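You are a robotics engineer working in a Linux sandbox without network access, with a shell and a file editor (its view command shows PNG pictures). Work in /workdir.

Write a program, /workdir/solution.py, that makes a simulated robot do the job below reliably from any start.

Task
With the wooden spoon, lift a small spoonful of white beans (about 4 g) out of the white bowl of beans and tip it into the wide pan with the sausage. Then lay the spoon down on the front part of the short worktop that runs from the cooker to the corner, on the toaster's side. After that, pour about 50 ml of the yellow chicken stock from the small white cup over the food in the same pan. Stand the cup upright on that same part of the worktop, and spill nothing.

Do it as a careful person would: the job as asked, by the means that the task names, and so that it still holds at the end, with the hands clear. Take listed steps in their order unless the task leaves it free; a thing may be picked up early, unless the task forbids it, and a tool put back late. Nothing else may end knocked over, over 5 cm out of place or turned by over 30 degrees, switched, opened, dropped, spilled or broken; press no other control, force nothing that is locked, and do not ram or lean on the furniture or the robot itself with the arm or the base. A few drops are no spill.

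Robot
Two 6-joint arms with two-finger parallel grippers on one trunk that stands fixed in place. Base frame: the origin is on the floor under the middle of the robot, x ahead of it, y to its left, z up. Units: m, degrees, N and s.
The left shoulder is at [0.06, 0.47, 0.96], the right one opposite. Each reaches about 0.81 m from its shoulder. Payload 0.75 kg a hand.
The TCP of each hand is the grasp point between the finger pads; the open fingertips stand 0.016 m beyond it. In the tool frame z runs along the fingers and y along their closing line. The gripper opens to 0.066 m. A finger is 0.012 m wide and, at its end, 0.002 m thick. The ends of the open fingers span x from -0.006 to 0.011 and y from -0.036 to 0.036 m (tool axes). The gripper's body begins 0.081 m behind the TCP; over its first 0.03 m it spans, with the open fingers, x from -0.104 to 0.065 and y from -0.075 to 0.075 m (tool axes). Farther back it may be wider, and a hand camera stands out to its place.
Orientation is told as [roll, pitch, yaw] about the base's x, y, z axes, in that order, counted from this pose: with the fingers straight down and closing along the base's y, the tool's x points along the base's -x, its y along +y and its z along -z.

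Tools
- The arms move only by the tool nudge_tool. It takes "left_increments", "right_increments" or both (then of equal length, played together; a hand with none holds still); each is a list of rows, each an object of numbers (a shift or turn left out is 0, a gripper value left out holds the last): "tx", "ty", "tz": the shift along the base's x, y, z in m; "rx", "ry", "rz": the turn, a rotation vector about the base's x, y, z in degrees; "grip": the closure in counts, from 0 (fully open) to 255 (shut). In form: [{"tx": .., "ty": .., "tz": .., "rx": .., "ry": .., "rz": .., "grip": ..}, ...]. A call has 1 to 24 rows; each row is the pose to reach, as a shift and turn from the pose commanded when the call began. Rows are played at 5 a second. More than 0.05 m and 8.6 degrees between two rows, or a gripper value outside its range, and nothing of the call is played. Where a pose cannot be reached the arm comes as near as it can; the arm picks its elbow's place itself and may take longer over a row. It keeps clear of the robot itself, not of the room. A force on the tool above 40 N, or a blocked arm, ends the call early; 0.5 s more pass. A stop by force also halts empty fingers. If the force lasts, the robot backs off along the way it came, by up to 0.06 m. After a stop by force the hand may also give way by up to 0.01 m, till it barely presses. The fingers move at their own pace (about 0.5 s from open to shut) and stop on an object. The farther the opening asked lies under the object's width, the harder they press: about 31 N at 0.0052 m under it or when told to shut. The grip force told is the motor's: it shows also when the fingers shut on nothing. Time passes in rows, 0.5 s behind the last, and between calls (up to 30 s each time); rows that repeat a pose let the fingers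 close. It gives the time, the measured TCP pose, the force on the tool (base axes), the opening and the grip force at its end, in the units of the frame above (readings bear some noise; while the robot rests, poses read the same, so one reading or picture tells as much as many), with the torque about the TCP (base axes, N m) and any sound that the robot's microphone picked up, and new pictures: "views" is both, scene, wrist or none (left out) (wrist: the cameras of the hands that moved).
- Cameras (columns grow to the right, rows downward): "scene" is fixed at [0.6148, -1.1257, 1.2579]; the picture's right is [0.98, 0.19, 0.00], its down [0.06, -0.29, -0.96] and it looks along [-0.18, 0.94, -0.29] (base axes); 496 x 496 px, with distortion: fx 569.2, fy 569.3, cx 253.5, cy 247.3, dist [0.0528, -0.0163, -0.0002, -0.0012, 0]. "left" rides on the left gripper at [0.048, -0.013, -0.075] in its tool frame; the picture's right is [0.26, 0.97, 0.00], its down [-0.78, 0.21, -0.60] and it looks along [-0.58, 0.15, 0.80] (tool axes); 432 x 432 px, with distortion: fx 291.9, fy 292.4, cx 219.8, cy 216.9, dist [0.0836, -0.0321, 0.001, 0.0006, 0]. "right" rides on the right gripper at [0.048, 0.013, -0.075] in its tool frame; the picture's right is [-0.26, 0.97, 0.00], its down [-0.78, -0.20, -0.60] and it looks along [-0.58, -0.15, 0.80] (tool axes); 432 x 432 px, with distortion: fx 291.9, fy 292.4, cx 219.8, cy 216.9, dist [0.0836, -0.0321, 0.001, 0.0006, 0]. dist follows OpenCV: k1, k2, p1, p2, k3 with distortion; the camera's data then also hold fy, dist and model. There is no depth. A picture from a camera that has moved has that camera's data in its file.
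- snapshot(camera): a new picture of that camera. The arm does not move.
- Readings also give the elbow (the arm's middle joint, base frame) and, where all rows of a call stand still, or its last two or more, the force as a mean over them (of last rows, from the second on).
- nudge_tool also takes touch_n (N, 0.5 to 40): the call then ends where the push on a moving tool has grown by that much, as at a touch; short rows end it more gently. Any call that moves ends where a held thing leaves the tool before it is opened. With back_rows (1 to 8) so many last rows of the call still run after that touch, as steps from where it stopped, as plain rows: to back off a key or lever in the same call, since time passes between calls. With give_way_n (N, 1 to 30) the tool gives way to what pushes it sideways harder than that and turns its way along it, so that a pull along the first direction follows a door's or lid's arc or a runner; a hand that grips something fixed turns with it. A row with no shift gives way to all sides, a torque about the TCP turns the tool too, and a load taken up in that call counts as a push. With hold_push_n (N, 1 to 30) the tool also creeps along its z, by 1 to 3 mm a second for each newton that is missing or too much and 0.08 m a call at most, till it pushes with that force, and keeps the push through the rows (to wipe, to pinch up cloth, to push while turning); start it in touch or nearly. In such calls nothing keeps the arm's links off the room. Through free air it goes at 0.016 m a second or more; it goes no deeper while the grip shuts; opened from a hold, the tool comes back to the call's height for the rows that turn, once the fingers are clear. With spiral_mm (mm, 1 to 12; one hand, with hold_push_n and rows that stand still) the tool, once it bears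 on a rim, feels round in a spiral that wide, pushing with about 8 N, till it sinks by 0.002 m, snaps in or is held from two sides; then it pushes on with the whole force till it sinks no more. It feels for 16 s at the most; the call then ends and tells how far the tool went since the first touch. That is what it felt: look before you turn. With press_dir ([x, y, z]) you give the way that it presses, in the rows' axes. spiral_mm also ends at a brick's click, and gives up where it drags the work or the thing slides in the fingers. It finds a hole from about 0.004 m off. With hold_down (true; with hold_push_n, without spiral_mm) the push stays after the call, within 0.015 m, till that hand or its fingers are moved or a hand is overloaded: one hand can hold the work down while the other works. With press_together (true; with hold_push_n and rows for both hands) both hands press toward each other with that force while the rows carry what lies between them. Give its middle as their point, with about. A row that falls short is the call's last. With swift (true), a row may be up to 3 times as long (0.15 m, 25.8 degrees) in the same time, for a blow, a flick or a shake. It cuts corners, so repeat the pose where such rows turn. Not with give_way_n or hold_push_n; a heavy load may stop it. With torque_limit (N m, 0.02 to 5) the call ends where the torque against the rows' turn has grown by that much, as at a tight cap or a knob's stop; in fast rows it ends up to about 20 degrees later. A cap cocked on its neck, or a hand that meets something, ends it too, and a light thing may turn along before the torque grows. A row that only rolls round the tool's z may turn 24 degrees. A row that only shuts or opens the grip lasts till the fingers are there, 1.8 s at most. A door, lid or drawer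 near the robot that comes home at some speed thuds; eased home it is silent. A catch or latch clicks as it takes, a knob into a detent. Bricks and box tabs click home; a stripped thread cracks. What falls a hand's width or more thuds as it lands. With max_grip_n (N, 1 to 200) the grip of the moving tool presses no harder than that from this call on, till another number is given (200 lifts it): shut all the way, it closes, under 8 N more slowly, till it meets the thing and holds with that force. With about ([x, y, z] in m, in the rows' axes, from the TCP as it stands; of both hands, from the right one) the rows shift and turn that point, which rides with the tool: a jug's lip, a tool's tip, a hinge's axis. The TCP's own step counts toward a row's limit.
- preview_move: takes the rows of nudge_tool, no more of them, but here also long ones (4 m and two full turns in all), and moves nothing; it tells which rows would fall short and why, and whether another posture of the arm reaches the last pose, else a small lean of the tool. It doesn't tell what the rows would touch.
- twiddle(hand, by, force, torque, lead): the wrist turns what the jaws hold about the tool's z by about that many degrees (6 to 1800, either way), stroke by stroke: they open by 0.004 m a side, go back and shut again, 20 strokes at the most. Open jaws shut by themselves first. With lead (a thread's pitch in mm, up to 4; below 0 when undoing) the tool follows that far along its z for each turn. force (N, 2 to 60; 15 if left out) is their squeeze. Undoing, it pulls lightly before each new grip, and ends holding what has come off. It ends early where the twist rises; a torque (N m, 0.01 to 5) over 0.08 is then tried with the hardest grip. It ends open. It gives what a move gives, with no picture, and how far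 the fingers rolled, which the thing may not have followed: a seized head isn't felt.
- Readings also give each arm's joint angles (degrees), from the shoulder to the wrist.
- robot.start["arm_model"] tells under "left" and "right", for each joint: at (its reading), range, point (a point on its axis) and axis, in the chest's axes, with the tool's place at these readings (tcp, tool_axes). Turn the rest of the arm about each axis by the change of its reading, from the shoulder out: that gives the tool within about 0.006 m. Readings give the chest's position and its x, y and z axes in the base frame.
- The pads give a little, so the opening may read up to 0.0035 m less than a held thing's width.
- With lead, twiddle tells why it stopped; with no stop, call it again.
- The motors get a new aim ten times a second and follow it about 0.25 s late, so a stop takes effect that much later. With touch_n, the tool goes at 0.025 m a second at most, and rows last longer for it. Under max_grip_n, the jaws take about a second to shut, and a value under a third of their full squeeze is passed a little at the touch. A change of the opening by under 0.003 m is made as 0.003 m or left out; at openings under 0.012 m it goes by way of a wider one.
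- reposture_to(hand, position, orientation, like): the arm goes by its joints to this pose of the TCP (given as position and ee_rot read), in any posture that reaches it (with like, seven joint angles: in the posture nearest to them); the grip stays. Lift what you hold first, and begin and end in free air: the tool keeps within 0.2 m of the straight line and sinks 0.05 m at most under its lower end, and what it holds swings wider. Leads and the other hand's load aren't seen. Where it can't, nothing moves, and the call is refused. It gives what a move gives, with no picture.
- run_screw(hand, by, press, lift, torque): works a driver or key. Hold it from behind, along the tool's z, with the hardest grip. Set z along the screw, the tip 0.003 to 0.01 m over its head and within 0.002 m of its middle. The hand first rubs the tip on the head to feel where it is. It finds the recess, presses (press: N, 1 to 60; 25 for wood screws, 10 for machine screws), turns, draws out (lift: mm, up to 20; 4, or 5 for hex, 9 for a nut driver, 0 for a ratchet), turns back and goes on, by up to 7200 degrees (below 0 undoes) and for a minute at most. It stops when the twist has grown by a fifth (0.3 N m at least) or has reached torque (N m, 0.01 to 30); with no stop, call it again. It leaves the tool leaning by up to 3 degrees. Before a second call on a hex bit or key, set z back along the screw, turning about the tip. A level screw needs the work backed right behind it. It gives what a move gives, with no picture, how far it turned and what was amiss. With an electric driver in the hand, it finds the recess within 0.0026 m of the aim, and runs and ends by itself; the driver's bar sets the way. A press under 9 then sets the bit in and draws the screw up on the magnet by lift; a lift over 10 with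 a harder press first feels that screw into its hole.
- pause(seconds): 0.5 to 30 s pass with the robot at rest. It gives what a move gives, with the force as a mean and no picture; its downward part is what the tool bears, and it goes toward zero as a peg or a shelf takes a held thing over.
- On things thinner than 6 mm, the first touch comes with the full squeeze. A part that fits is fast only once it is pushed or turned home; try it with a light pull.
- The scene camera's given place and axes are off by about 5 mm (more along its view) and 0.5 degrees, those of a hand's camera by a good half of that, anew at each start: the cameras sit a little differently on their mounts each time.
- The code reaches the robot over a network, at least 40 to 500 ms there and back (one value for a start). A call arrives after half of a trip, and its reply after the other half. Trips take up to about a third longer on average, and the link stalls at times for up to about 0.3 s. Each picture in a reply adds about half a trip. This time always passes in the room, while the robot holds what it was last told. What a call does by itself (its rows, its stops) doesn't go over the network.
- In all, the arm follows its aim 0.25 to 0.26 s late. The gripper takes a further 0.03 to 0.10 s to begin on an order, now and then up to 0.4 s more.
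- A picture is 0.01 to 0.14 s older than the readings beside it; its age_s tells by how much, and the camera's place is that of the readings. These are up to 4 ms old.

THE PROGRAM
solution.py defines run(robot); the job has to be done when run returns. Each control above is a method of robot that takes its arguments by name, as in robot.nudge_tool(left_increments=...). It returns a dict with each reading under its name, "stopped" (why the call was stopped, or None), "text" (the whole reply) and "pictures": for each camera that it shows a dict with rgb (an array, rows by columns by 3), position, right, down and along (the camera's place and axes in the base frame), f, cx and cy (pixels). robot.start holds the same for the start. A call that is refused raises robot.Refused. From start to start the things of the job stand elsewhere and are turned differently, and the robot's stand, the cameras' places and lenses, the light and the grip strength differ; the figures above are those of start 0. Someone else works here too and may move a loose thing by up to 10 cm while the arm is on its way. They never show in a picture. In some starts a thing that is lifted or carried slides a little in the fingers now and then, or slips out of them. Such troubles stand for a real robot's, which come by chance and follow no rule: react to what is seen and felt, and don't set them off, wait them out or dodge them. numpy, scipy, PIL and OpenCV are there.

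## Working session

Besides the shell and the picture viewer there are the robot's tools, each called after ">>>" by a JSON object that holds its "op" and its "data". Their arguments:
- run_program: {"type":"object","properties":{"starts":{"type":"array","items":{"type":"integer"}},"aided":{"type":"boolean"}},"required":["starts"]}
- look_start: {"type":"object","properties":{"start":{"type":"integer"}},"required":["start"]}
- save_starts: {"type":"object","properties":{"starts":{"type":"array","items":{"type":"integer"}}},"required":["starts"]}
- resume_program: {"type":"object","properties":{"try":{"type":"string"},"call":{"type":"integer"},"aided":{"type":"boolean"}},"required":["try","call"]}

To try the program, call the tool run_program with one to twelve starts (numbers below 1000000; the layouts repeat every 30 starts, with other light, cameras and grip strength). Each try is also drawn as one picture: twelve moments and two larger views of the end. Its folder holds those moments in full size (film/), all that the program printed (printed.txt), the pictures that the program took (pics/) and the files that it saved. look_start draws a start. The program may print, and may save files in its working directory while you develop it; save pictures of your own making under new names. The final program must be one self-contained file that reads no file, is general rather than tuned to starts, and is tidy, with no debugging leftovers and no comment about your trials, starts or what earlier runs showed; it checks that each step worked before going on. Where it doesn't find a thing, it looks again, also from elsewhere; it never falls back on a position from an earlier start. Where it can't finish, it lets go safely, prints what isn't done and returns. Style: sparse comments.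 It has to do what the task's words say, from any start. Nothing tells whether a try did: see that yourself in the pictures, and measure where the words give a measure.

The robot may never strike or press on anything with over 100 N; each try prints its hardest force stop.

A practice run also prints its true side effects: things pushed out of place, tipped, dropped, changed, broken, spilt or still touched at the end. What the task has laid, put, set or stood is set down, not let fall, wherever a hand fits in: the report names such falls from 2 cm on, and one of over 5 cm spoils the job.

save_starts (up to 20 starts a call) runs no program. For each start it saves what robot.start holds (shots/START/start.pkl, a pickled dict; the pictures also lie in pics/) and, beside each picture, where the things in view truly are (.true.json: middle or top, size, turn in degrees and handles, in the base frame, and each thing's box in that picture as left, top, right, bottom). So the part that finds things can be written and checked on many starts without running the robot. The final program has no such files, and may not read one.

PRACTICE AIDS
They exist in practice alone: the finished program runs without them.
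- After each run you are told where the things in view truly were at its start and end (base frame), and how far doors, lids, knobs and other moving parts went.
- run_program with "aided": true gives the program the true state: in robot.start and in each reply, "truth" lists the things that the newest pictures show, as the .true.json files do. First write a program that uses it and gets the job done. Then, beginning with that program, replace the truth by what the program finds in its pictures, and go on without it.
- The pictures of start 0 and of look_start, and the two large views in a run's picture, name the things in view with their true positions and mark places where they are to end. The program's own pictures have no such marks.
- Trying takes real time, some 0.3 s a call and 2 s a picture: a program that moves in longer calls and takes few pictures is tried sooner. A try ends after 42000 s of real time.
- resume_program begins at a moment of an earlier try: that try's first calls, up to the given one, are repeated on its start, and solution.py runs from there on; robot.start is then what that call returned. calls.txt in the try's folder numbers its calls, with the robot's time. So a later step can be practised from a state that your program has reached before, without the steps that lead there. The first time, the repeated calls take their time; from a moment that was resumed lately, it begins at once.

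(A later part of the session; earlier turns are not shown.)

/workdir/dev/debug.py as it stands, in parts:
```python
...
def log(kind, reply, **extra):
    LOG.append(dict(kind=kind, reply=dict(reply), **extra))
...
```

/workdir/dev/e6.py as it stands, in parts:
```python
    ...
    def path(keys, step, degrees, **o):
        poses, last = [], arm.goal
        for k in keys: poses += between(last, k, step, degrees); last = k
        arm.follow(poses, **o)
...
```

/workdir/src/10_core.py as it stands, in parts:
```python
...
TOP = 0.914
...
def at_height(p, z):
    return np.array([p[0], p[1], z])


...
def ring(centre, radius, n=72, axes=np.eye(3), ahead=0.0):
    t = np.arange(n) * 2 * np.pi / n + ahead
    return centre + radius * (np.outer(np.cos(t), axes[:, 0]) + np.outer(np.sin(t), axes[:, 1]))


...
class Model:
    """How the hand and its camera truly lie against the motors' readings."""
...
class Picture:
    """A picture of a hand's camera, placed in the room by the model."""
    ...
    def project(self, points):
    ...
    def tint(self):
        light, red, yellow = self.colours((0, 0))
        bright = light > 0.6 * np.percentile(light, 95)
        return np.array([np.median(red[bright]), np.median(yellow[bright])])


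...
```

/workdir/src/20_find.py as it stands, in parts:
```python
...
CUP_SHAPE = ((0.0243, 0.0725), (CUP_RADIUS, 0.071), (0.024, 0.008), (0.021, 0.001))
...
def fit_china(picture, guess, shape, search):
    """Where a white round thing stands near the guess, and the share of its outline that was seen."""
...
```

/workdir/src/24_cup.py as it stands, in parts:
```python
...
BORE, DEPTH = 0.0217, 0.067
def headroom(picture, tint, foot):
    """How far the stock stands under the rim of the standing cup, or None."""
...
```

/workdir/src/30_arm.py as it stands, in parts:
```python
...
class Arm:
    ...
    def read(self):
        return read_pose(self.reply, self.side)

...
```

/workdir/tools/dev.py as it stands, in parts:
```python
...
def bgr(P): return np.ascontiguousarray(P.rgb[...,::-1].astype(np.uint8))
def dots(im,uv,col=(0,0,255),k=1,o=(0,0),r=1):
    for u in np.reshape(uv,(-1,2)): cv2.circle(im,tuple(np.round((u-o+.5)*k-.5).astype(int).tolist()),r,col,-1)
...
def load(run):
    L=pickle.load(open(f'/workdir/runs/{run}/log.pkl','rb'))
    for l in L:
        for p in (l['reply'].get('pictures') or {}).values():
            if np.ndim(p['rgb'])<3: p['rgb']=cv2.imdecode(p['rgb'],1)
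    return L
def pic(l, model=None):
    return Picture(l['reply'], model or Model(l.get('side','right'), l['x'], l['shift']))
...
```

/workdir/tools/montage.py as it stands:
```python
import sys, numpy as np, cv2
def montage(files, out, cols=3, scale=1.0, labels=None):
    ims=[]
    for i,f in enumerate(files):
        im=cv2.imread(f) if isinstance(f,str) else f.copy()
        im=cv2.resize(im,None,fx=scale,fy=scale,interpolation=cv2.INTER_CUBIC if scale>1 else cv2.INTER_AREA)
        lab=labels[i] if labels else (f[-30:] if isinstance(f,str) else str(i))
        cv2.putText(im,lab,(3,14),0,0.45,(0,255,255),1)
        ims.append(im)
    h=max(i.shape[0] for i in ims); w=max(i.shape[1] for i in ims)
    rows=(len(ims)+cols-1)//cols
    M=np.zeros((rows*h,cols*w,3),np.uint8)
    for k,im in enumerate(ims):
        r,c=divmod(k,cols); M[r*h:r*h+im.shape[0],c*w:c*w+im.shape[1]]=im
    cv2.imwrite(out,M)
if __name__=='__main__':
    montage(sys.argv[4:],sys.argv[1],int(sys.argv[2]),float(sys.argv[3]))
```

```bash
cd /workdir && cat src/50_beans.py; cat dev/debug.py; cat tools/showgauge.py tools/ed.py
```

```text
class Beans(Chore):
    """Spooning from the bowl."""

    WANTED = 4  # a bean weighs a gram
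    LEVER, LEAN = 0.11, 20
    CARRY, RIM = 1.04, TOP + BOWL_HEIGHT
    TIP = head_rim(0.0)
    SHAPE = np.vstack([head_rim(np.radians(np.arange(0, 360, 30))), [0, 0, -0.008],
                       box(np.linspace(HEAD_LENGTH / 2 - SPOON_LENGTH, -0.04, 18), (-0.005, 0.005), -0.005)])

    def __init__(self, cook):
        super().__init__(cook)
        self.seat = self.level = None
        self.load, self.steepest = 0, 46
        self.tipped = self.askew = False

    def holding(self, point, heading, pitch=0, roll=0, part=np.zeros(3), seat=None):
        """The hand's pose that puts this part of the spoon at the point."""
        at, axes = seat_pose(self.seat if seat is None else seat)
        R = turn(Z, heading) @ turn(Y, pitch) @ turn(X, roll)
        return point - R @ part - R @ axes.T @ at, R @ axes.T

    def points(self, pose):
        return placed(pose, np.vstack([hand_shape(0.012), placed(seat_pose(self.seat), self.SHAPE)]))

    def gauge(self):
        """Find the bowl and how high the beans lie in it."""
        arm, room = self.arm, self.room
        for aside in (55, -40, 30):
            first = self.cook.watch('bowl')
            arm.swing(arm.gaze(room.bowl + Z * 0.05, radial(room.bowl) + aside, 0.2, -3))
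            self.level = bean_level([first, arm.look()], room.bowl)
            if self.level is not None:
                return
        raise Trouble('the beans are not to be seen')

    def plan_pinch(self):
        """The seat and the opening with which the fingers have room round the lying handle."""
        head, way = self.room.spoon
        skip = ['spoon', 'bowl'] if head[2] > self.RIM else ['spoon']
        seats = [np.array([lever, 0, 0.01, 0, 0, roll]) for lever in np.arange(0.07, 0.175, 0.01) for roll in range(-30, 31, 10)]
        seats.sort(key=lambda seat: abs(seat[0] - self.LEVER) + abs(seat[5]) / 450)
        for margin, tried in ((0.012, 5), (0.006, 25), (0.002, None)):
            for seat, opening in product(seats[:tried], (0.04, 0.024)):
                grip = self.holding(head - Z * 0.006, bearing(way), seat=seat)
                if (self.room.sunk(placed(grip, hand_shape(opening)), margin, skip) <= 0
                        and self.arm.model.reaches(grip, raised(grip, 0.11), spare=0)):
                    note('pinch', margin, seat, opening)  #D
                    return seat, opening
        raise Trouble('there is no room for the fingers at the spoon')

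    def close_in(self):
        """Bring the open fingers round the handle, looking on the way; tells whether the spoon stayed put."""
        arm, room = self.arm, self.room
        self.seat, opening = self.plan_pinch()
        for height in (0.11, 0.07, 0.025):
            head, way = room.spoon
            if height < 0.07 and opening < 0.04:
                arm.set_grip(counts_for(opening))
            pose = self.holding(head + Z * (height - 0.006), bearing(way))
            arm.swing(pose, grip=counts_for(0.04)) if height > 0.1 else arm.go(pose)
            arm.settle(0.003, 1)
            picture = arm.look()
            found, shift = find_spoon(picture, self.cook.tint), handle_shift(picture, self.cook.tint, head, way)
            tag('spoon'); note('spoon', height, found and found[0] - head, shift)  #D
            if found is None and shift is None:
                return False
            room.spoon = found or (head + shift, way)
            if np.linalg.norm(room.spoon[0] - head) > 0.01:
                return False
        grip = self.holding(room.spoon[0] - Z * 0.006, bearing(room.spoon[1]))
        arm.go(raised(grip, 0.008), step=0.012)
        arm.settle(0.0015, 2)
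        arm.go(grip, step=0.004, free=False)
        return True

    def take(self):
        """Pinch the lying handle and lift the spoon."""
        arm, room = self.arm, self.room
        for _ in range(5):
            self.cook.watch('spoon')
            if self.close_in():
                opening = arm.width
                if 0.006 < arm.set_grip(SHUT) < 0.014:
                    (p, R), across, room.spoon = raised(arm.goal, 0.01), np.cross(Z, room.spoon[1]), None
                    arm.holds, self.load = self, 0
                    free = ((p + across * d, R) for d in (0, 0.01, -0.01, 0.02, -0.02))
                    p, R = next((pose for pose in free if self.fits([pose], 0.008)), (p, R))
                    arm.go((p, R), (at_height(p, self.CARRY + 0.015), R), step=0.015)
                    self.check_seat(True)
                    return
                arm.set_grip(counts_for(opening))
            arm.rise()
        raise Trouble('the spoon could not be gripped')

    def check_seat(self, anew=False, picture=None):
        """Look how the spoon sits in the fingers; tells whether it has slid."""
        seat, seen = fit_seat(picture or self.arm.look(), self.cook.tint, self.seat)
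        tag('seat', seat=self.seat, bowl=self.room.bowl, pan=self.room.pan, at=traceback.extract_stack()[-2].name); note('seat', anew, seat, seen, self.arm.width); true_tip(self, seat)  #D
        self.askew = seen < 0.52 or abs(seat[5] - self.seat[5]) > 12 or self.arm.width < 0.0045
        slid = seen >= 0.52 and (anew or (np.abs(seat - self.seat)[2:4] > [0.003, 2.5]).any())
        if slid:
            self.seat = np.r_[self.seat[:2], seat[2:4], self.seat[4:]]
        return slid

    def sits_well(self, within=8):
        lever, _, depth, lean, _, roll = self.seat
        return (not self.askew and self.arm.width > 0.0053 and depth < 0.005
                and (lever, roll) == (self.LEVER, 0) and abs(lean - self.LEAN) < within)

    def sight_bowl(self):
        """Look past the spoon's handle whether the bowl is still in its place, else find it from higher up."""
        arm, room = self.arm, self.room
        for distance in (0.19, 0.26, 0.28, 0.3, 0.26, 0.3):
            ways = product((0, -10, -20, -30)[:1 if self.load else 4], (0, 0.03, 0.06), (70, 55, 40, 85, 20, 0))
            views = ((room.bowl + Z * BOWL_HEIGHT - X * back, self.holding(Z, heading, pitch)[1]) for pitch, back, heading in ways)
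            poses = ((target - R @ arm.sight(distance, 0.15), R) for target, R in views)
            self.carry(next((pose for pose in poses if self.fits([pose], 0.012)), arm.goal))
            picture = arm.look()
            found, seen = fit_china(picture, room.bowl, BOWL_SHAPE, 0.012)
            tag('bowl', bowl=room.bowl); note('bowl', distance, found - room.bowl, seen)  #D
            found = found if seen > 0.25 else find_bowl(picture, self.cook.tint, 0.3)
            if found is not None:
                moved, room.bowl = apart(found, room.bowl), found
                if moved < 0.005:
                    self.check_seat(picture=picture)
                    return
        raise Trouble('the bowl is not to be seen')

    def plan_rest(self, seat):
        """Where the spoon can lie across the bowl's rim: the middle of its head, and its heading."""
        bowl = self.room.bowl
        for margin in (0.02, 0.012, 0.006, 0.002):
            for heading, aside in product(sorted(range(-130, 141, 5), key=lambda h: abs(h - 65)), (0.005, 0.015, 0.03)):
                head = at_height(bowl + level(heading) * 0.12 + level(heading + 90) * aside * np.sign(heading), self.RIM + 0.007)
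                poses = [self.holding(head + Z * h, heading, seat=s) for h in (0, 0.035) for s in (self.seat, seat)]
                if self.fits(poses[:1], margin, ['bowl']) and self.arm.model.reaches(*poses):
                    note('rest', margin, heading, aside)  #D
                    return head, heading
        raise Trouble('there is no room to rest the spoon on the bowl')

    def reseat(self):
        """Rest the spoon across the bowl and take its handle deep between the fingers."""
        arm = self.arm
        seat = np.array([self.LEVER, 0, 0.001, self.LEAN, 0, 0])
        head, heading = self.plan_rest(seat)
        self.carry(self.holding(head + Z * 0.035, heading))
        self.check_seat()
        arm.go(self.holding(head + Z * 0.008, heading), step=0.015)
        arm.settle(0.0015, 2)
        arm.go(self.holding(head, heading), step=0.004, free=False)
        arm.set_grip(200)
        if abs(self.seat[0] - self.LEVER) > 0.005 or self.seat[5]:
            arm.set_grip(175)
        self.seat = seat
        arm.go(self.holding(head - Z * 0.002, heading), step=0.006, degrees=4)
        arm.settle(0.0015, 2)
        arm.set_grip(SHUT)
        arm.go(self.holding(head + Z * 0.035, heading), step=0.012)
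        self.check_seat(True)

    def dig(self, heading, keys):
        """Poses for the spoon's tip at so far past the bowl's middle, so high and so steep."""
        return [self.holding(at_height(self.room.bowl + level(heading) * u, z), heading, min(pitch, self.steepest),
                             part=self.TIP) for u, z, pitch in keys]

    def stroke(self, size):
        """The tip slides in along the spoon's own line, since a push from the side turns it in the fingers."""
        top, low = self.level, max(self.level - 0.013 - 0.002 * size, TOP + 0.014)
        under, end = top - low - 0.021, min(0.034 + 0.004 * size, 0.038)
        return ((-0.027, top + 0.014, 46), (under, (top + 2 * low) / 3 + 0.003, 42), ((under + end) / 2, low, 36),
                (end, low + 0.003, 31), (end + 0.002, top, 21), (end, top + 0.025, 10), (end, self.RIM + 0.02, 3))

    def rocking(self, heading):
        spot = at_height(self.room.bowl - level(heading) * 0.005, self.RIM + 0.022)
        return [self.holding(spot, heading, 5, roll) for roll in (10, -10, 0)]

    def over_bowl(self, heading):
        return self.holding(at_height(self.room.bowl, self.CARRY - 0.01), heading)

    def hover(self):
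        """Bring the level spoon over the bowl, in a heading that leaves room for the work there; tells that heading."""
        keys = (*self.stroke(6), (0.01, self.RIM - 0.004, 34))
        for margin, self.steepest in ((0.02, 46), (0.008, 46), (0.004, 42), (0.001, 38), (-0.004, 35)):
            for heading in sorted(range(-120, 131, 5), key=lambda h: abs(h - 60)):
                if self.fits([*self.dig(heading, keys), *self.rocking(heading), self.over_bowl(heading)], margin, ['bowl']):
                    note('HOVER', margin, self.steepest, heading)  #D
                    self.carry(self.over_bowl(heading))
                    return heading
        raise Trouble('there is no room to spoon from the bowl')

    def scoop(self, heading, size):
        arm, keys = self.arm, self.stroke(size)
        arm.go(*self.dig(heading, keys[:1]), step=0.015, degrees=5)
        if self.check_seat():
            arm.go(*self.dig(heading, keys[:1]))
        arm.settle(0.0015, 2)
        self.load = self.WANTED
        arm.go(*self.dig(heading, keys[1:]), step=0.005, degrees=2.5, free=False)
        self.check_seat()

    def shed(self, heading, pitch):
        """Rock and dip the spoon over the bowl, so that loose beans fall back."""
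        rocking = [pose for pose in self.rocking(heading) if self.arm.model.reaches(pose, spare=-2)]
        self.arm.go(*rocking, *self.dig(heading, [(0.02, self.RIM + 0.01, pitch / 2)]), step=0.012, degrees=5)
        dips = self.dig(heading, [(0.01, self.RIM - 0.004, dip) for dip in np.arange(pitch, pitch / 2, -2)])
        self.arm.go(*[next((dip for dip in dips if self.arm.model.reaches(dip, spare=-2)), dips[-1])] * 3, step=0.01, degrees=3)
        self.arm.go(*self.dig(heading, [(0.03, self.RIM + 0.02, 0)]), self.over_bowl(heading), step=0.012, degrees=5)
        if self.check_seat():
            self.arm.go(self.over_bowl(heading), step=0.012, degrees=5)

    def empty(self):
        """Turn the spoon over in the bowl, so that all beans on it run back."""
        if not self.load:
            return
        heading = self.hover()
        for margin, (pitch, roll), side in product((0.012, 0.004), ((50, 55), (35, 65), (60, 35), (62, 0), (50, 0)), (1, -1)):
            poses = [self.holding(at_height(self.room.bowl, self.CARRY - 0.01 - 0.03 * s) - level(heading) * 0.012 * s,
                                  heading, pitch * s, side * roll * s) for s in np.linspace(0, 1, 7)]
            if self.fits(poses, margin, ['bowl']):
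                note('EMPTY', margin, pitch, side * roll)  #D
                self.arm.go(*poses, poses[-1], degrees=5)
                self.arm.go(*poses[::-1], degrees=8)
                self.load = 0
                return
        raise Trouble('there is no room to empty the spoon')

    def station(self):
        """The place over the pan, as near its middle as the level spoon gets, where the beans are counted."""
        out = radial(self.room.pan)
        for back in np.arange(0.02, 0.2, 0.01):
            spot = at_height(self.room.pan - level(out) * back, self.CARRY)
            if self.arm.model.reaches(self.holding(spot, out), spare=3):
                return spot
        raise Trouble('the pan is out of reach')

    def plan_tip(self, station):
        """Poses that turn the spoon over, low above the food."""
        pan, plans = self.room.pan, []
        out, shares = radial(pan), np.linspace(0.125, 1, 8)
        for aside, pitch, side in product((0, 20, 40), (0, 15, 30), (1, -1)):
            for back in np.arange(0, 0.111, 0.01):
                way = at_height(pan - level(out) * back, 0.97) - station
                poses = [self.holding(station + way * s, out - side * aside * s, pitch * s, side * 70 * s) for s in shares]
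                poses = [raised(pose, max(0, self.room.sunk(self.points(pose), 0.018))) for pose in poses]
                heads = np.array([placed(pose, seat_pose(self.seat)[0]) for pose in poses[3:]])
                if self.arm.model.reaches(*poses) and apart(heads, pan).max() < 0.125:
                    plans.append((heads[:, 2].mean() + 0.5 * apart(heads, pan).mean() + 0.0002 * aside, poses))
                    plans[-1] += ((aside, pitch, side, back, heads[:, 2].mean()),)  #D
                    break
        if not plans:
            raise Trouble('the pan is out of reach')
        note('TIP', np.round(min(plans, key=lambda plan: plan[0])[2], 2).tolist())  #D
        return min(plans, key=lambda plan: plan[0])[1]

    def overlook(self, spot):
        """The left hand's pose for a view down on the spoon's head."""
        for lean in range(45, 75, 5):
            R = aim(radial(spot, 'left'), lean) @ turn(Z, 140)
            pose = at_height(spot, self.CARRY) - R @ self.helper.sight(0.25, 0.6), R
            if self.helper.model.reaches(pose):
                return pose
        raise Trouble('no view of the spoon is in reach')

    def to_station(self):
        spot = self.station()
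        self.carry(self.holding(spot, radial(spot)))

    def count(self):
        """Hold the spoon over the pan and count its beans with the left hand's camera."""
        for aside in (0, 0.03, -0.03):
            self.helper.swing(self.overlook(self.station() + X * aside))
            self.to_station()
            at, axes = seat_pose(self.seat)
            dish = find_dish(self.helper.look(), placed(self.arm.pose, at), self.arm.pose[1] @ axes)
            tag('count', D=0.001, S=0, head=placed(self.arm.pose, at), R=self.arm.pose[1] @ axes, pan=self.room.pan)  #D
            if dish is not None:
                self.load = round(count_beans(dish))
                return
        raise Trouble('the beans on the spoon are not to be seen')

    def mend_grip(self):
        """Seat the spoon anew; where it has rolled or is not made out, lay it down and pick it up first."""
        self.empty()
        if self.askew:
            note('RESET')  #D
            self.set_down()
            self.take()
            self.sight_bowl()
        self.reseat()

    def fill(self):
        """Spoon till the load is right: shedding beans where it is a little too large, else anew."""
        size, pitch = 0, 30
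        for attempt in range(30):
            self.sight_bowl()
            trim = 0 < self.load - self.WANTED <= 3 and pitch < 42 and self.sits_well(12)
            if not trim and not self.sits_well():
                self.mend_grip()
            elif not trim and self.load > 1:
                self.empty()
            heading, pitch = self.hover(), pitch + 4 if trim else 30
            if not trim:
                self.scoop(heading, size)
            if self.sits_well(14):
                self.shed(heading, pitch)
            if not self.sits_well(14):
                self.empty()
                continue
            self.count()
            note('COUNT', not trim, round(size * 10), pitch, self.load)  #D
            if abs(self.load - self.WANTED) <= (0 if attempt < 7 else 1 if attempt < 24 else 2):
                return
            if not trim:
                size = np.clip(size + np.clip((self.WANTED + 1 - self.load) / 3, -1, 1), -3, 6)
        raise Trouble('no spoonful of the right size could be had')

    def tip(self):
        """Turn the spoon over in the pan, and again if beans are seen to stay on it."""
        full = self.load
        for _ in range(2):
            while self.cook.pan_moved():
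                self.to_station()
            start, poses = self.arm.goal, self.plan_tip(self.station())
            self.tipped = True
            self.arm.go(*poses, *poses[-1:] * 3, step=0.015, degrees=5)
            self.load = 0
            self.arm.go(*poses[::-1], start, degrees=8)
            self.count()
            if not self.load:
                return
        self.tipped = self.load < full
        if self.load > 1:
            raise Trouble('beans stay on the spoon')

    def serve(self):
        """Bring a spoonful of beans from the bowl into the pan."""
        if self.tipped:
            return
        if self.arm.holds is None:
            self.gauge()
            self.take()
        self.fill()
        self.tip()

    def put_away(self):
        """Lay the spoon down, and look that it lies on the worktop's front part."""
        for _ in range(3):
            if self.arm.holds:
                self.set_down()
            self.cook.locate('spoon')
            head, way = self.room.spoon
            note('LAID', head, way)  #D
            if head[2] < self.RIM and self.room.on_front(head + way * (HEAD_LENGTH - SPOON_LENGTH) / 2):
                return
            self.take()
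        raise Trouble('the spoon does not lie in its place')

    def set_down(self):
        """Lay the spoon on a free spot of the worktop's front part."""
        arm, room = self.arm, self.room
        self.empty()
        self.check_seat()
        spots = Grid(room.front + 0.045, room.front + 0.23, room.side - 0.41, room.side - 0.165, 0.015).points(TOP + 0.008)
        spots = sorted(spots.reshape(-1, 3), key=lambda s: apart(s, np.array([room.front + 0.06, room.side - 0.28, 0])))
        for margin, heading, spot in product((0.025, 0.012, 0.005, 0.001), (90, 80, 100, 65), spots):
            head = spot + level(heading) * (SPOON_LENGTH - HEAD_LENGTH) / 2
            pose = self.holding(head, heading)
            if (self.fits([pose, raised(pose, self.CARRY - TOP)], margin) and self.points(pose)[:, 0].min() > room.front - 0.03
                    and room.sunk(placed(pose, hand_shape(0.024)), margin / 2) <= 0):
                break
        else:
            raise Trouble('there is no room for the spoon on the worktop')
        self.carry(self.holding(at_height(head, self.CARRY), heading))
        arm.go(self.holding(head + Z * 0.04, heading), step=0.02)
        self.check_seat()
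        pose = self.holding(head, heading)
        pose = raised(pose, TOP - placed(pose, hand_shape(0.01))[:, 2].min())
        arm.go(raised(pose, 0.008), step=0.012)
        arm.settle(0.0015, 2)
        arm.go(pose, step=0.004, free=False)
        for counts in (225, 210, 195, counts_for(0.024)):
            arm.follow([pose], grip=counts, free=False)
        arm.holds, room.spoon = None, (at_height(head, TOP + HEAD_HEIGHT), level(heading))
        arm.go(raised(pose, 0.12), step=0.02)
import pickle, traceback
LOG, NOTES = [], open('notes.txt', 'w')
np.set_printoptions(suppress=True, linewidth=200, precision=4)
def log(kind, reply, **extra):
    LOG.append(dict(kind=kind, reply=dict(reply), **extra))
def note(*a):
    n = sum(l['kind'] in ('move', 'look', 'pause') for l in LOG)
    print(f'[{n}]', *a, file=NOTES, flush=True)
def truth(arm, name):
    for l in LOG[::-1]:
        for t in l['reply'].get('truth', []):
            if t['name'] == name: return t
def debugged(f):
    def run(robot):
        log('start', robot.start)
        try: f(robot)
        except Exception: note(traceback.format_exc()); print('CRASH', traceback.format_exc()[-120:])
        finally:
            for l in LOG:
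                if l['reply'].get('pictures'):
                    l['reply']['pictures'] = {k: {**p, 'rgb': cv2.imencode('.jpg', np.asarray(p['rgb'], np.uint8), [cv2.IMWRITE_JPEG_QUALITY, 97, cv2.IMWRITE_JPEG_SAMPLING_FACTOR, cv2.IMWRITE_JPEG_SAMPLING_FACTOR_444])[1]} for k, p in l['reply']['pictures'].items()}
            pickle.dump(LOG, open('log.pkl', 'wb'))
    return run
def tag(name, **extra):
    LOG[-1].update(tag=name, **extra)
exec(open('/workdir/tools/dev.py').read())
Zs=[]; note=lambda *a:Zs.append(a); ims=[]
for s in sys.argv[1:]:
  L0=pickle.load(open(f'/workdir/runs/{s}/log.pkl','rb'))[0]['reply']; p=L0['pictures']['right']; p['rgb']=cv2.imdecode(p['rgb'],1); tint=Picture(L0,Model('right')).tint()
  for l in [l for l in pickle.load(open(f'/workdir/sets/hold_{s}.pkl','rb')) if l['tag']=='gauge'][:3]:
    p=l['reply']['pictures']['right']; p['rgb']=cv2.imdecode(p['rgb'],1); P=pic(l)
    foot,g=fit_china(P,l['cup'],CUP_SHAPE,0.015); d=headroom(P,tint,foot); print(s,l['n'],round(g,2),Zs[-1][1:])
    o=(P.project(foot+Z*0.06)-[55,55]).astype(int)
    im=cv2.resize(bgr(P)[o[1]:o[1]+110,o[0]:o[0]+110],None,fx=3,fy=3,interpolation=cv2.INTER_CUBIC); v=Zs[-1][2]
    dots(im,P.project(ring(at_height(v,TOP+0.0715-v[2]),BORE,40)),(0,255,0),3,o); dots(im,P.project(ring(at_height(v,TOP+0.0715),BORE,40)),(0,0,255),3,o); ims.append(im)
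cv2.imwrite('/workdir/view/a.png',np.hstack(ims))
def sub(path, old, new):
    s=open(path).read(); assert s.count(old)==1,(path,old,s.count(old)); open(path,'w').write(s.replace(old,new))
def between(path, a, b, new):
    s=open(path).read(); i=s.index(a); j=s.index(b,i) if b else len(s); open(path,'w').write(s[:i]+new+s[j:])
import glob
C,F,H,N,U,R,A,J,B,S,M=[glob.glob(f'/workdir/src/{n}_*.py')[0] for n in (10,20,22,23,24,26,30,40,50,60,70)]
```

```bash
cd /workdir && cat tools/dev.py tools/holdset.py; ls sets | head -80; cat > tools/gaugeall.py <<'E'
exec(open('/workdir/tools/dev.py').read())
import glob,os
Zs=[]; note=lambda *a:Zs.append(a); ims=[]
for f in sorted(glob.glob('/workdir/sets/hold_*.pkl')):
  s=os.path.basename(f)[5:-4]
  ls=[l for l in pickle.load(open(f,'rb')) if l['tag']=='gauge']
  if not ls: continue
  L0=pickle.load(open(f'/workdir/runs/{s}/log.pkl','rb'))[0]['reply']; p=L0['pictures']['right']; p['rgb']=cv2.imdecode(p['rgb'],1); tint=Picture(L0,Model('right')).tint()
  for l in ls:
    p=l['reply']['pictures']['right']; p['rgb']=cv2.imdecode(p['rgb'],1); l['tint']=tint; l['run']=s; ims.append(l)
pickle.dump(ims,open('/workdir/sets/gauges.pkl','wb')); print(len(ims))
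E
python3 tools/gaugeall.py
```

```text
import sys,pickle,time,glob,json,os
sys.path.insert(0,'/workdir/tools')
for f in sorted(glob.glob('/workdir/src/*.py')): exec(compile(open(f).read(),f,'exec'))
from montage import montage
np.set_printoptions(suppress=True,linewidth=200,precision=3)
def bgr(P): return np.ascontiguousarray(P.rgb[...,::-1].astype(np.uint8))
def dots(im,uv,col=(0,0,255),k=1,o=(0,0),r=1):
    for u in np.reshape(uv,(-1,2)): cv2.circle(im,tuple(np.round((u-o+.5)*k-.5).astype(int).tolist()),r,col,-1)
note=print
def load(run):
    L=pickle.load(open(f'/workdir/runs/{run}/log.pkl','rb'))
    for l in L:
        for p in (l['reply'].get('pictures') or {}).values():
            if np.ndim(p['rgb'])<3: p['rgb']=cv2.imdecode(p['rgb'],1)
    return L
def pic(l, model=None):
    return Picture(l['reply'], model or Model(l.get('side','right'), l['x'], l['shift']))
def looks(L, side=None, tag=None):
    return [l for l in L if l['kind']=='look' and (side is None or l.get('side','right')==side) and (tag is None or l.get('tag','').startswith(tag))]
def true_of(l, name):
    return next((t for t in l['reply'].get('truth',[]) if t['name']==name), None)
exec(open('/workdir/tools/dev.py').read())
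for run in sys.argv[1:]:
    L=pickle.load(open(f'/workdir/runs/{run}/log.pkl','rb')); S=[]; nh=0
    for i,l in enumerate(L):
        if l.get('tag') in('hover','straddle','held','gauge'):
            nh+=l['tag']=='hover'
            if l['tag']=='hover' and nh>8: continue
            l=dict(l,n=i,true=true_of(l,'small white cup')); l['reply']={k:v for k,v in l['reply'].items() if k not in('truth','text')}; S.append(l)
    pickle.dump(S,open(f'/workdir/sets/hold_{run}.pkl','wb')); print(run,len(S),end='; ')
hold_026_start0.pkl
hold_026_start10.pkl
hold_026_start14.pkl
hold_026_start2.pkl
hold_026_start22.pkl
hold_026_start3.pkl
hold_026_start7.pkl
hold_028_start0.pkl
hold_028_start10.pkl
hold_028_start3.pkl
hold_028_start31.pkl
hold_028_start36.pkl
hold_028_start45.pkl
hold_028_start46.pkl
hold_028_start53.pkl
hold_028_start58.pkl
hold_028_start9.pkl
hold_029_start0.pkl
hold_029_start10.pkl
hold_029_start36.pkl
hold_029_start45.pkl
hold_029_start46.pkl
hold_029_start49.pkl
hold_029_start67.pkl
hold_029_start84.pkl
hold_029_start85.pkl
hold_029_start9.pkl
seat_026_start0.pkl
seat_026_start10.pkl
seat_026_start14.pkl
seat_026_start2.pkl
seat_026_start22.pkl
seat_026_start3.pkl
seat_026_start7.pkl
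seat_027_start14.pkl
seat_027_start22.pkl
seat_027_start34.pkl
seat_027_start9.pkl
seat_028_start0.pkl
seat_028_start10.pkl
seat_028_start3.pkl
seat_028_start31.pkl
seat_028_start45.pkl
seat_028_start46.pkl
seat_028_start53.pkl
seat_028_start58.pkl
seat_028_start9.pkl
76
```

```bash
cd /workdir && cat > tools/gaugeeval.py <<'E'
exec(open('/workdir/tools/dev.py').read())
Zs=[]; note=lambda *a:Zs.append(a); last=None; ims=[]
for l in pickle.load(open('/workdir/sets/gauges.pkl','rb')):
    P=pic(l); cup=l.get('cup')
    if cup is None: cup=at_height(np.array(l['true']['centre']),TOP)
    foot,g=fit_china(P,cup,CUP_SHAPE,0.015); d=headroom(P,l['tint'],foot)
    v=foot+Z*0.07-P.eye; ang=np.degrees(np.arctan2(np.hypot(*v[:2]),-v[2]))
    if l['run']!=last: print('\n'+l['run'],end=': '); last=l['run']
    print(f"a{ang:.0f} s{g:.2f} c{Zs[-1][1]*1000:.0f} d{Zs[-1][2][2]*1000:.1f} g{Zs[-1][3]:.2f}",end=' | ')
    if f"{l['run']}:{l['n']}" in sys.argv or l['run'] in sys.argv:
        o=(P.project(foot+Z*0.06)-[55,55]).astype(int); v=Zs[-1][2]
        im=cv2.resize(bgr(P)[o[1]:o[1]+110,o[0]:o[0]+110],None,fx=3,fy=3,interpolation=cv2.INTER_CUBIC)
        y=(P.rgb[...,1]-P.rgb[...,2]*np.exp(l['tint'][1]))[o[1]:o[1]+110,o[0]:o[0]+110]
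        y=cv2.cvtColor(cv2.resize(np.clip(y*2+80,0,255).astype(np.uint8),None,fx=3,fy=3,interpolation=cv2.INTER_CUBIC),cv2.COLOR_GRAY2BGR)
        dots(im,P.project(ring(at_height(v,TOP+0.0715-v[2]),BORE,40)),(0,255,0),3,o); dots(im,P.project(ring(at_height(v,TOP+0.0715),BORE,40)),(0,0,255),3,o); ims.append(np.vstack([im,y]))
if ims: cv2.imwrite('/workdir/view/a.png',np.hstack(ims))
E
python3 tools/gaugeeval.py 029_start45
```

```text
026_start0: a17 s1.00 c19 d18.3 g0.77 | 
026_start14: a19 s1.00 c14 d14.5 g0.88 | a16 s1.00 c66 d51.6 g0.77 | 
026_start2: a17 s1.00 c13 d11.9 g0.78 | a13 s1.00 c66 d51.6 g0.75 | 
026_start22: a34 s0.86 c15 d14.3 g0.88 | a26 s0.99 c51 d49.3 g0.90 | 
026_start3: a23 s1.00 c17 d15.5 g0.92 | a26 s1.00 c32 d30.4 g0.90 | 
026_start7: a20 s1.00 c20 d19.6 g0.92 | a14 s1.00 c66 d56.3 g1.00 | 
028_start0: a17 s0.87 c22 d17.5 g0.73 | a23 s0.99 c22 d18.2 g0.78 | a23 s1.00 c21 d17.7 g0.90 | a23 s1.00 c21 d17.8 g0.83 | a23 s1.00 c21 d17.6 g0.85 | 
028_start10: a42 s0.61 c16 d17.8 g0.83 | a43 s0.61 c16 d17.8 g0.82 | a43 s0.63 c16 d18.0 g0.83 | a42 s0.63 c16 d18.0 g0.83 | a43 s0.61 c16 d17.9 g0.82 | 
028_start3: a23 s1.00 c16 d15.5 g0.93 | a15 s0.98 c16 d13.0 g1.00 | a14 s1.00 c18 d16.3 g0.88 | a14 s1.00 c17 d16.4 g0.90 | a14 s1.00 c18 d16.2 g0.87 | a14 s0.97 c18 d16.5 g0.85 | 
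028_start31: a20 s0.99 c16 d15.6 g0.83 | a14 s1.00 c18 d15.7 g0.85 | a14 s1.00 c18 d15.0 g0.88 | 
028_start45: a14 s1.00 c19 d17.6 g0.85 | a17 s1.00 c18 d16.9 g0.78 | a16 s1.00 c18 d17.0 g0.85 | a17 s1.00 c19 d17.1 g0.87 | a16 s1.00 c19 d16.0 g0.90 | a17 s1.00 c19 d17.2 g0.88 | 
028_start46: a30 s0.99 c16 d15.9 g0.82 | a23 s0.99 c16 d16.6 g0.73 | a32 s0.21 c66 d66.0 g0.00 | a17 s0.97 c31 d25.5 g0.82 | a23 s0.98 c26 d26.9 g0.78 | a23 s0.97 c28 d26.7 g0.77 | a23 s0.98 c28 d26.7 g0.83 | a23 s0.96 c28 d26.5 g0.78 | a24 s0.97 c28 d26.4 g0.85 | a28 s0.30 c66 d64.0 g0.55 | a20 s0.94 c30 d24.8 g0.87 | 
028_start53: a22 s1.00 c16 d16.2 g0.83 | a34 s0.86 c15 d16.0 g0.82 | 
028_start58: a25 s1.00 c14 d14.2 g0.83 | a16 s0.98 c15 d14.1 g0.85 | 
028_start9: a15 s1.00 c20 d16.4 g0.82 | a14 s0.99 c36 d31.1 g0.87 | a14 s0.99 c43 d33.7 g0.82 | 
029_start0: a17 s1.00 c19 d18.5 g0.95 | a35 s0.86 c17 d17.4 g0.87 | 
029_start10: a42 s0.62 c16 d17.9 g0.82 | a32 s0.98 c18 d18.8 g0.98 | 
029_start36: a24 s1.00 c19 d16.4 g0.88 | a21 s1.00 c20 d17.6 g0.90 | 
029_start45: a14 s1.00 c18 d16.0 g0.85 | a13 s0.87 c29 d25.9 g0.78 | a14 s0.80 c29 d25.3 g0.75 | 
029_start46: a30 s0.99 c16 d14.5 g0.90 | a35 s0.86 c16 d15.9 g0.83 | 
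029_start49: a23 s1.00 c14 d11.6 g0.83 | a26 s0.98 c10 d6.5 g0.85 | 
029_start67: a21 s1.00 c19 d18.0 g0.85 | a14 s1.00 c22 d18.0 g0.82 | 
029_start84: a17 s1.00 c18 d17.7 g0.90 | a20 s1.00 c18 d17.9 g0.92 | 
029_start85: a17 s1.00 c20 d19.1 g0.88 | a55 s0.53 c16 d16.8 g0.83 | 
029_start9: a14 s1.00 c21 d19.4 g0.82 | a17 s1.00 c20 d18.1 g0.82 | a17 s1.00 c20 d18.7 g0.82 | 
```

View /workdir/view/a.png

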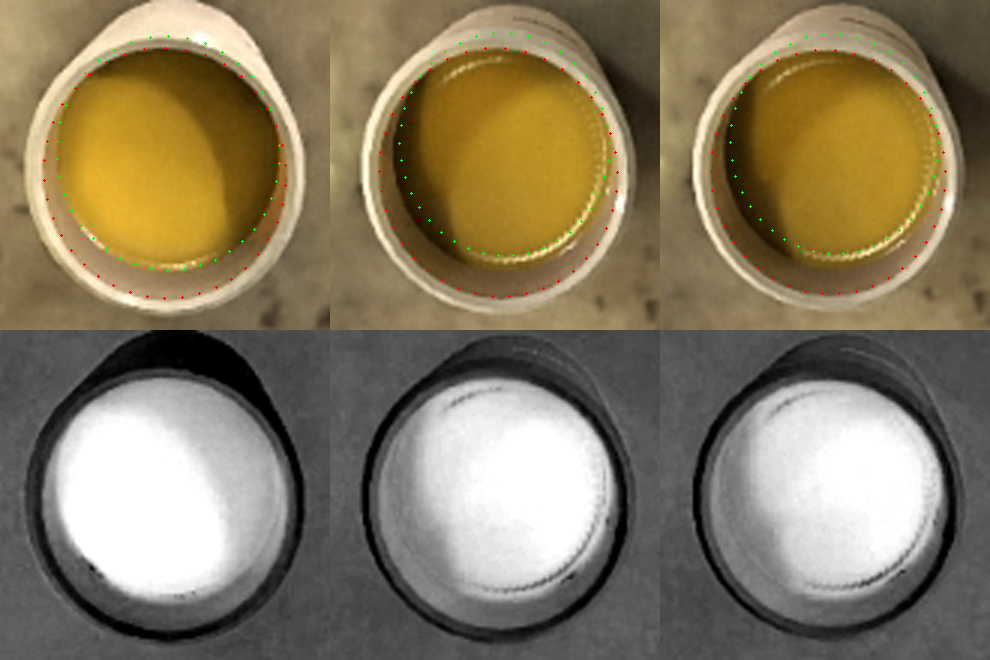

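```bash
cd /workdir && python3 tools/gaugeeval.py 029_start49 026_start2 029_start46 >/dev/null; python3 -c "
import cv2;a=cv2.imread('view/a.png');cv2.imwrite('view/a.png',cv2.resize(a,None,fx=0.8,fy=0.8,interpolation=cv2.INTER_AREA))"
```

```text
(no output)
```

View /workdir/view/a.png

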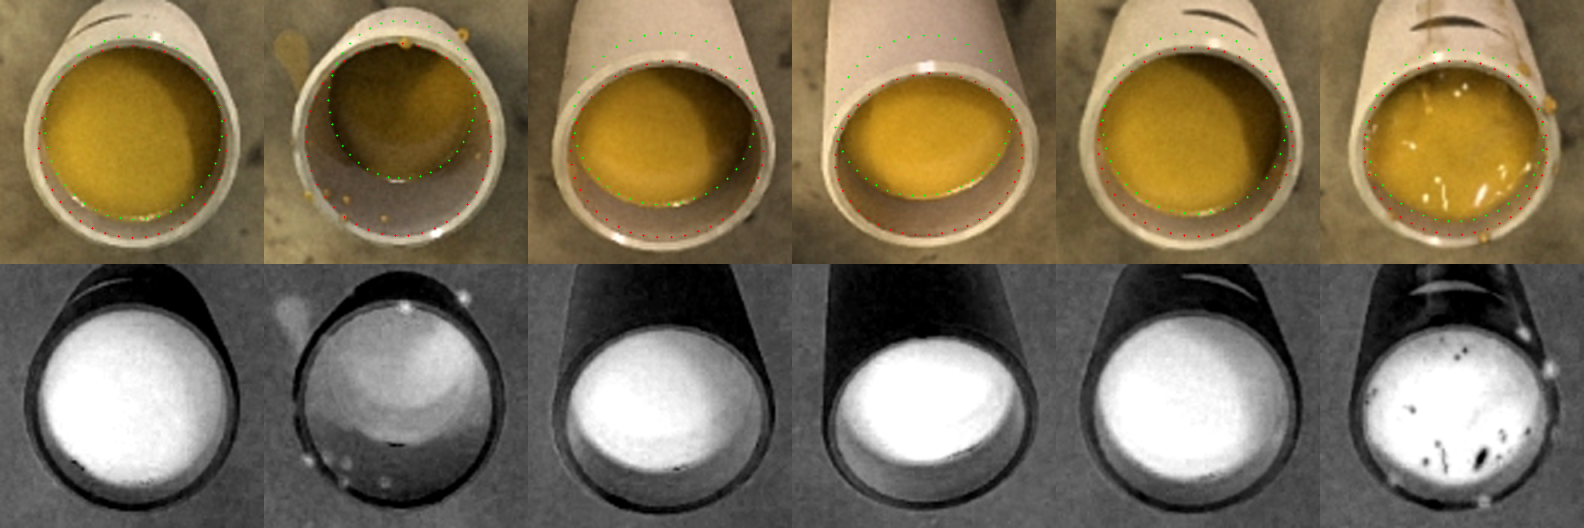

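```bash
cd /workdir && cat tools/show.py; grep -n -A200 'GAUGE' runs/029_start49/notes.txt | cut -c1-170 | head -70
```

```text
import sys; exec(open('/workdir/tools/dev.py').read())
ims=[]
for a in sys.argv[1:]:
    if not a.isdigit(): L=load(a); continue
    l=L[int(a)]; im=bgr(pic(l)); cv2.putText(im,a+' '+l.get('tag',''),(3,425),0,0.5,(255,255,255),1); ims.append(im)
k=min(4,len(ims))
while len(ims)%k: ims.append(0*ims[0])
cv2.imwrite('/workdir/view/a.png',np.vstack([np.hstack(ims[i:i+k]) for i in range(0,len(ims),k)]))
131:[117] GAUGE [ 0.5225 -0.286   0.914 ] 1.0 0.011502056910190248
132-[117] RESULT 0
133-[117] stance 0.012 [ 0.5225 -0.286   0.914 ] -40 [ 0.  0.  0. 55.  0.]
134-[118]    err [-1.4  2.1  2.8] [-0.1 -0.8  0.6] [13.9, 10.8, 1.5] 0.066
135-[119]    err [-1.6  2.1  4.6] [-0.1 -0.7  0.4] [0.3, 1.3, 7.0] 0.066
136-[120]    err [-0.2  0.1  0.9] [ 0.  -0.5 -0.1] [-2.1, -0.6, 4.2] 0.066
137-[121] hover [-0.0013  0.0001  0.    ] 0.7333333333333333
138-[122]    err [ 1.9 -4.1  1.3] [ 0.2 -0.2 -0.5] [0.8, 1.2, 6.7] 0.066
139-[123]    err [ 0.1 -1.7  0.5] [-0.2 -0.1 -0.3] [-13.1, -5.6, 2.3] 0.066
140-[124] straddle [-0.0007  0.0008 -0.0004 55.7078 -0.5963] 0.6875
141-[124] TRUE open 192.9 w 0.066 d [ -3.3  -4.1 -15.1] tilt 0 [0.914, 0.986] [0.526, -0.293, 0.95]
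142-[125]    err [ 1.6 -0.1  0.4] [ 0.1 -0.2  0. ] [-12.2, -7.8, 2.5] 0.0426
143-[126] hold [-0.0011 -0.0001 -0.0003 55.5195 -0.3769] 0.6875
144-[126] TRUE held 194.7 w 0.0426 d [ -3.3  -4.7 -15.5] tilt 0 [0.914, 0.986] [0.527, -0.292, 0.95]
145-[126]    HOLD [-0.0011 -0.0001 -0.0003 55.141   0.    ]
146-[127]    err [ 1.   2.1 -9.3] [0.1 1.4 0.2] [1.6, 0.7, -11.7] 0.0426
147-[128] hold [-0.0013 -0.0003 -0.0002 55.4097 -0.3185] 0.7125
148-[128] TRUE held 199.8 w 0.0426 d [ -3.7  -5.7 -14.9] tilt 1 [1.002, 1.076] [0.527, -0.291, 1.039]
149-[129]    err [-2.1  0.3 -0.6] [ 0.   0.3 -0.1] [-11.0, -22.7, -6.6] 0.0426
150-[130] food 0.98 0.98 [0 0]
151-[131] hold [-0.0008  0.0001 -0.0005 55.4777 -0.0506] 0.725
152-[131] TRUE held 204.9 w 0.0426 d [ -4.6  -7.3 -16.2] tilt 0 [1.012, 1.085] [0.455, 0.019, 1.049]
153-[131] PLAN final 67.26045730728676 off 0.08732124598286492 heading -40.0 [np.float64(1.027), np.float64(1.018), np.float64(1.006)]
154-[132] hold [-0.0008  0.0001 -0.0004 54.8672 -0.1794] 0.6625
155-[132] TRUE held 204.9 w 0.0426 d [ -4.6  -7.3 -16.2] tilt 0 [1.012, 1.085] [0.455, 0.019, 1.049]
156-[132] stance 0.02 [ 0.513 -0.253  0.914] -32 [-0.0011 -0.0001 -0.0003 55.141   0.    ]
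157-[133]    err [ 1.   1.8 -2.4] [-0.6  0.  -0. ] [14.9, 12.6, -2.0] 0.0426
158-[134] hold [-0.0009 -0.0004 -0.0006 55.3219 -0.3252] 0.6875
159-[134] TRUE held 209.5 w 0.0426 d [ -3.6  -6.5 -15.7] tilt 1 [1.009, 1.082] [0.519, -0.258, 1.046]
160-[135]    err [ 0.6 -1.4  4.9] [ 0.5 -0.7 -0.2] [0.1, 2.2, 4.6] 0.0426
161-[136] hold [-0.0004 -0.0007 -0.0003 55.4146 -0.2509] 0.7
162-[136] TRUE held 211.8 w 0.0426 d [ -3.3  -6.2 -16. ] tilt 1 [0.93, 1.003] [0.518, -0.261, 0.967]
163-[137] hold [-0.0004 -0.0008 -0.0003 55.563  -0.2515] 0.675
164-[137] TRUE held 211.8 w 0.0426 d [ -3.4  -7.1 -15.9] tilt 1 [0.93, 1.003] [0.518, -0.262, 0.967]
165-[138]    err [ 0.8 -2.4  2.7] [ 0.1 -0.2 -0.2] [0.5, 1.5, 4.6] 0.0426
166-[138] TRUE down 214.3 w 0.0426 d [ -3.2  -6.3 -16.2] tilt 0 [0.914, 0.987] [0.518, -0.262, 0.951]
167-[139]    err [ 1.8 -1.8  3.8] [ 0.1 -0.6  0. ] [1.4, 1.9, 6.3] 0.0656
168-[139] TRUE free 215.7 w 0.0656 d [ -0.9  -5.9 -15.9] tilt 1 [0.914, 0.987] [0.518, -0.261, 0.95]
169-[140]    err [-0.6  1.7  0.8] [ 0.4 -0.1  0.7] [1.0, 0.9, -8.6] 0.0656
170-[141]    err [-1.2  0.4  3.4] [ 0.5 -0.5  0.2] [-19.3, -10.2, -10.5] 0.0656
171-[142] headroom 0.01 [ 0.5132 -0.2552  0.0063] 0.9
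172:[142] GAUGE [ 0.5134 -0.2551  0.914 ] 0.9666666666666667 0.006321161894680672
173-[142] RESULT 50
174-[143]    err [-0.3  0.7  2.2] [0.4 0.3 0.3] [-21.2, -10.7, -12.1] 0.0656
175-[144]    err [1.2 0.8 2.1] [-0.1 -0.6 -0.1] [11.6, 7.5, 10.7] 0.0656
176-[145]    err [-1.2 -1.4  5.9] [ 0.1 -1.   0.1] [10.9, -0.1, 8.5] 0.066
```

```bash
cd /workdir && python3 tools/show.py 029_start49 126 128 131 132 134 136 137 142
```

```text
(no output)
```

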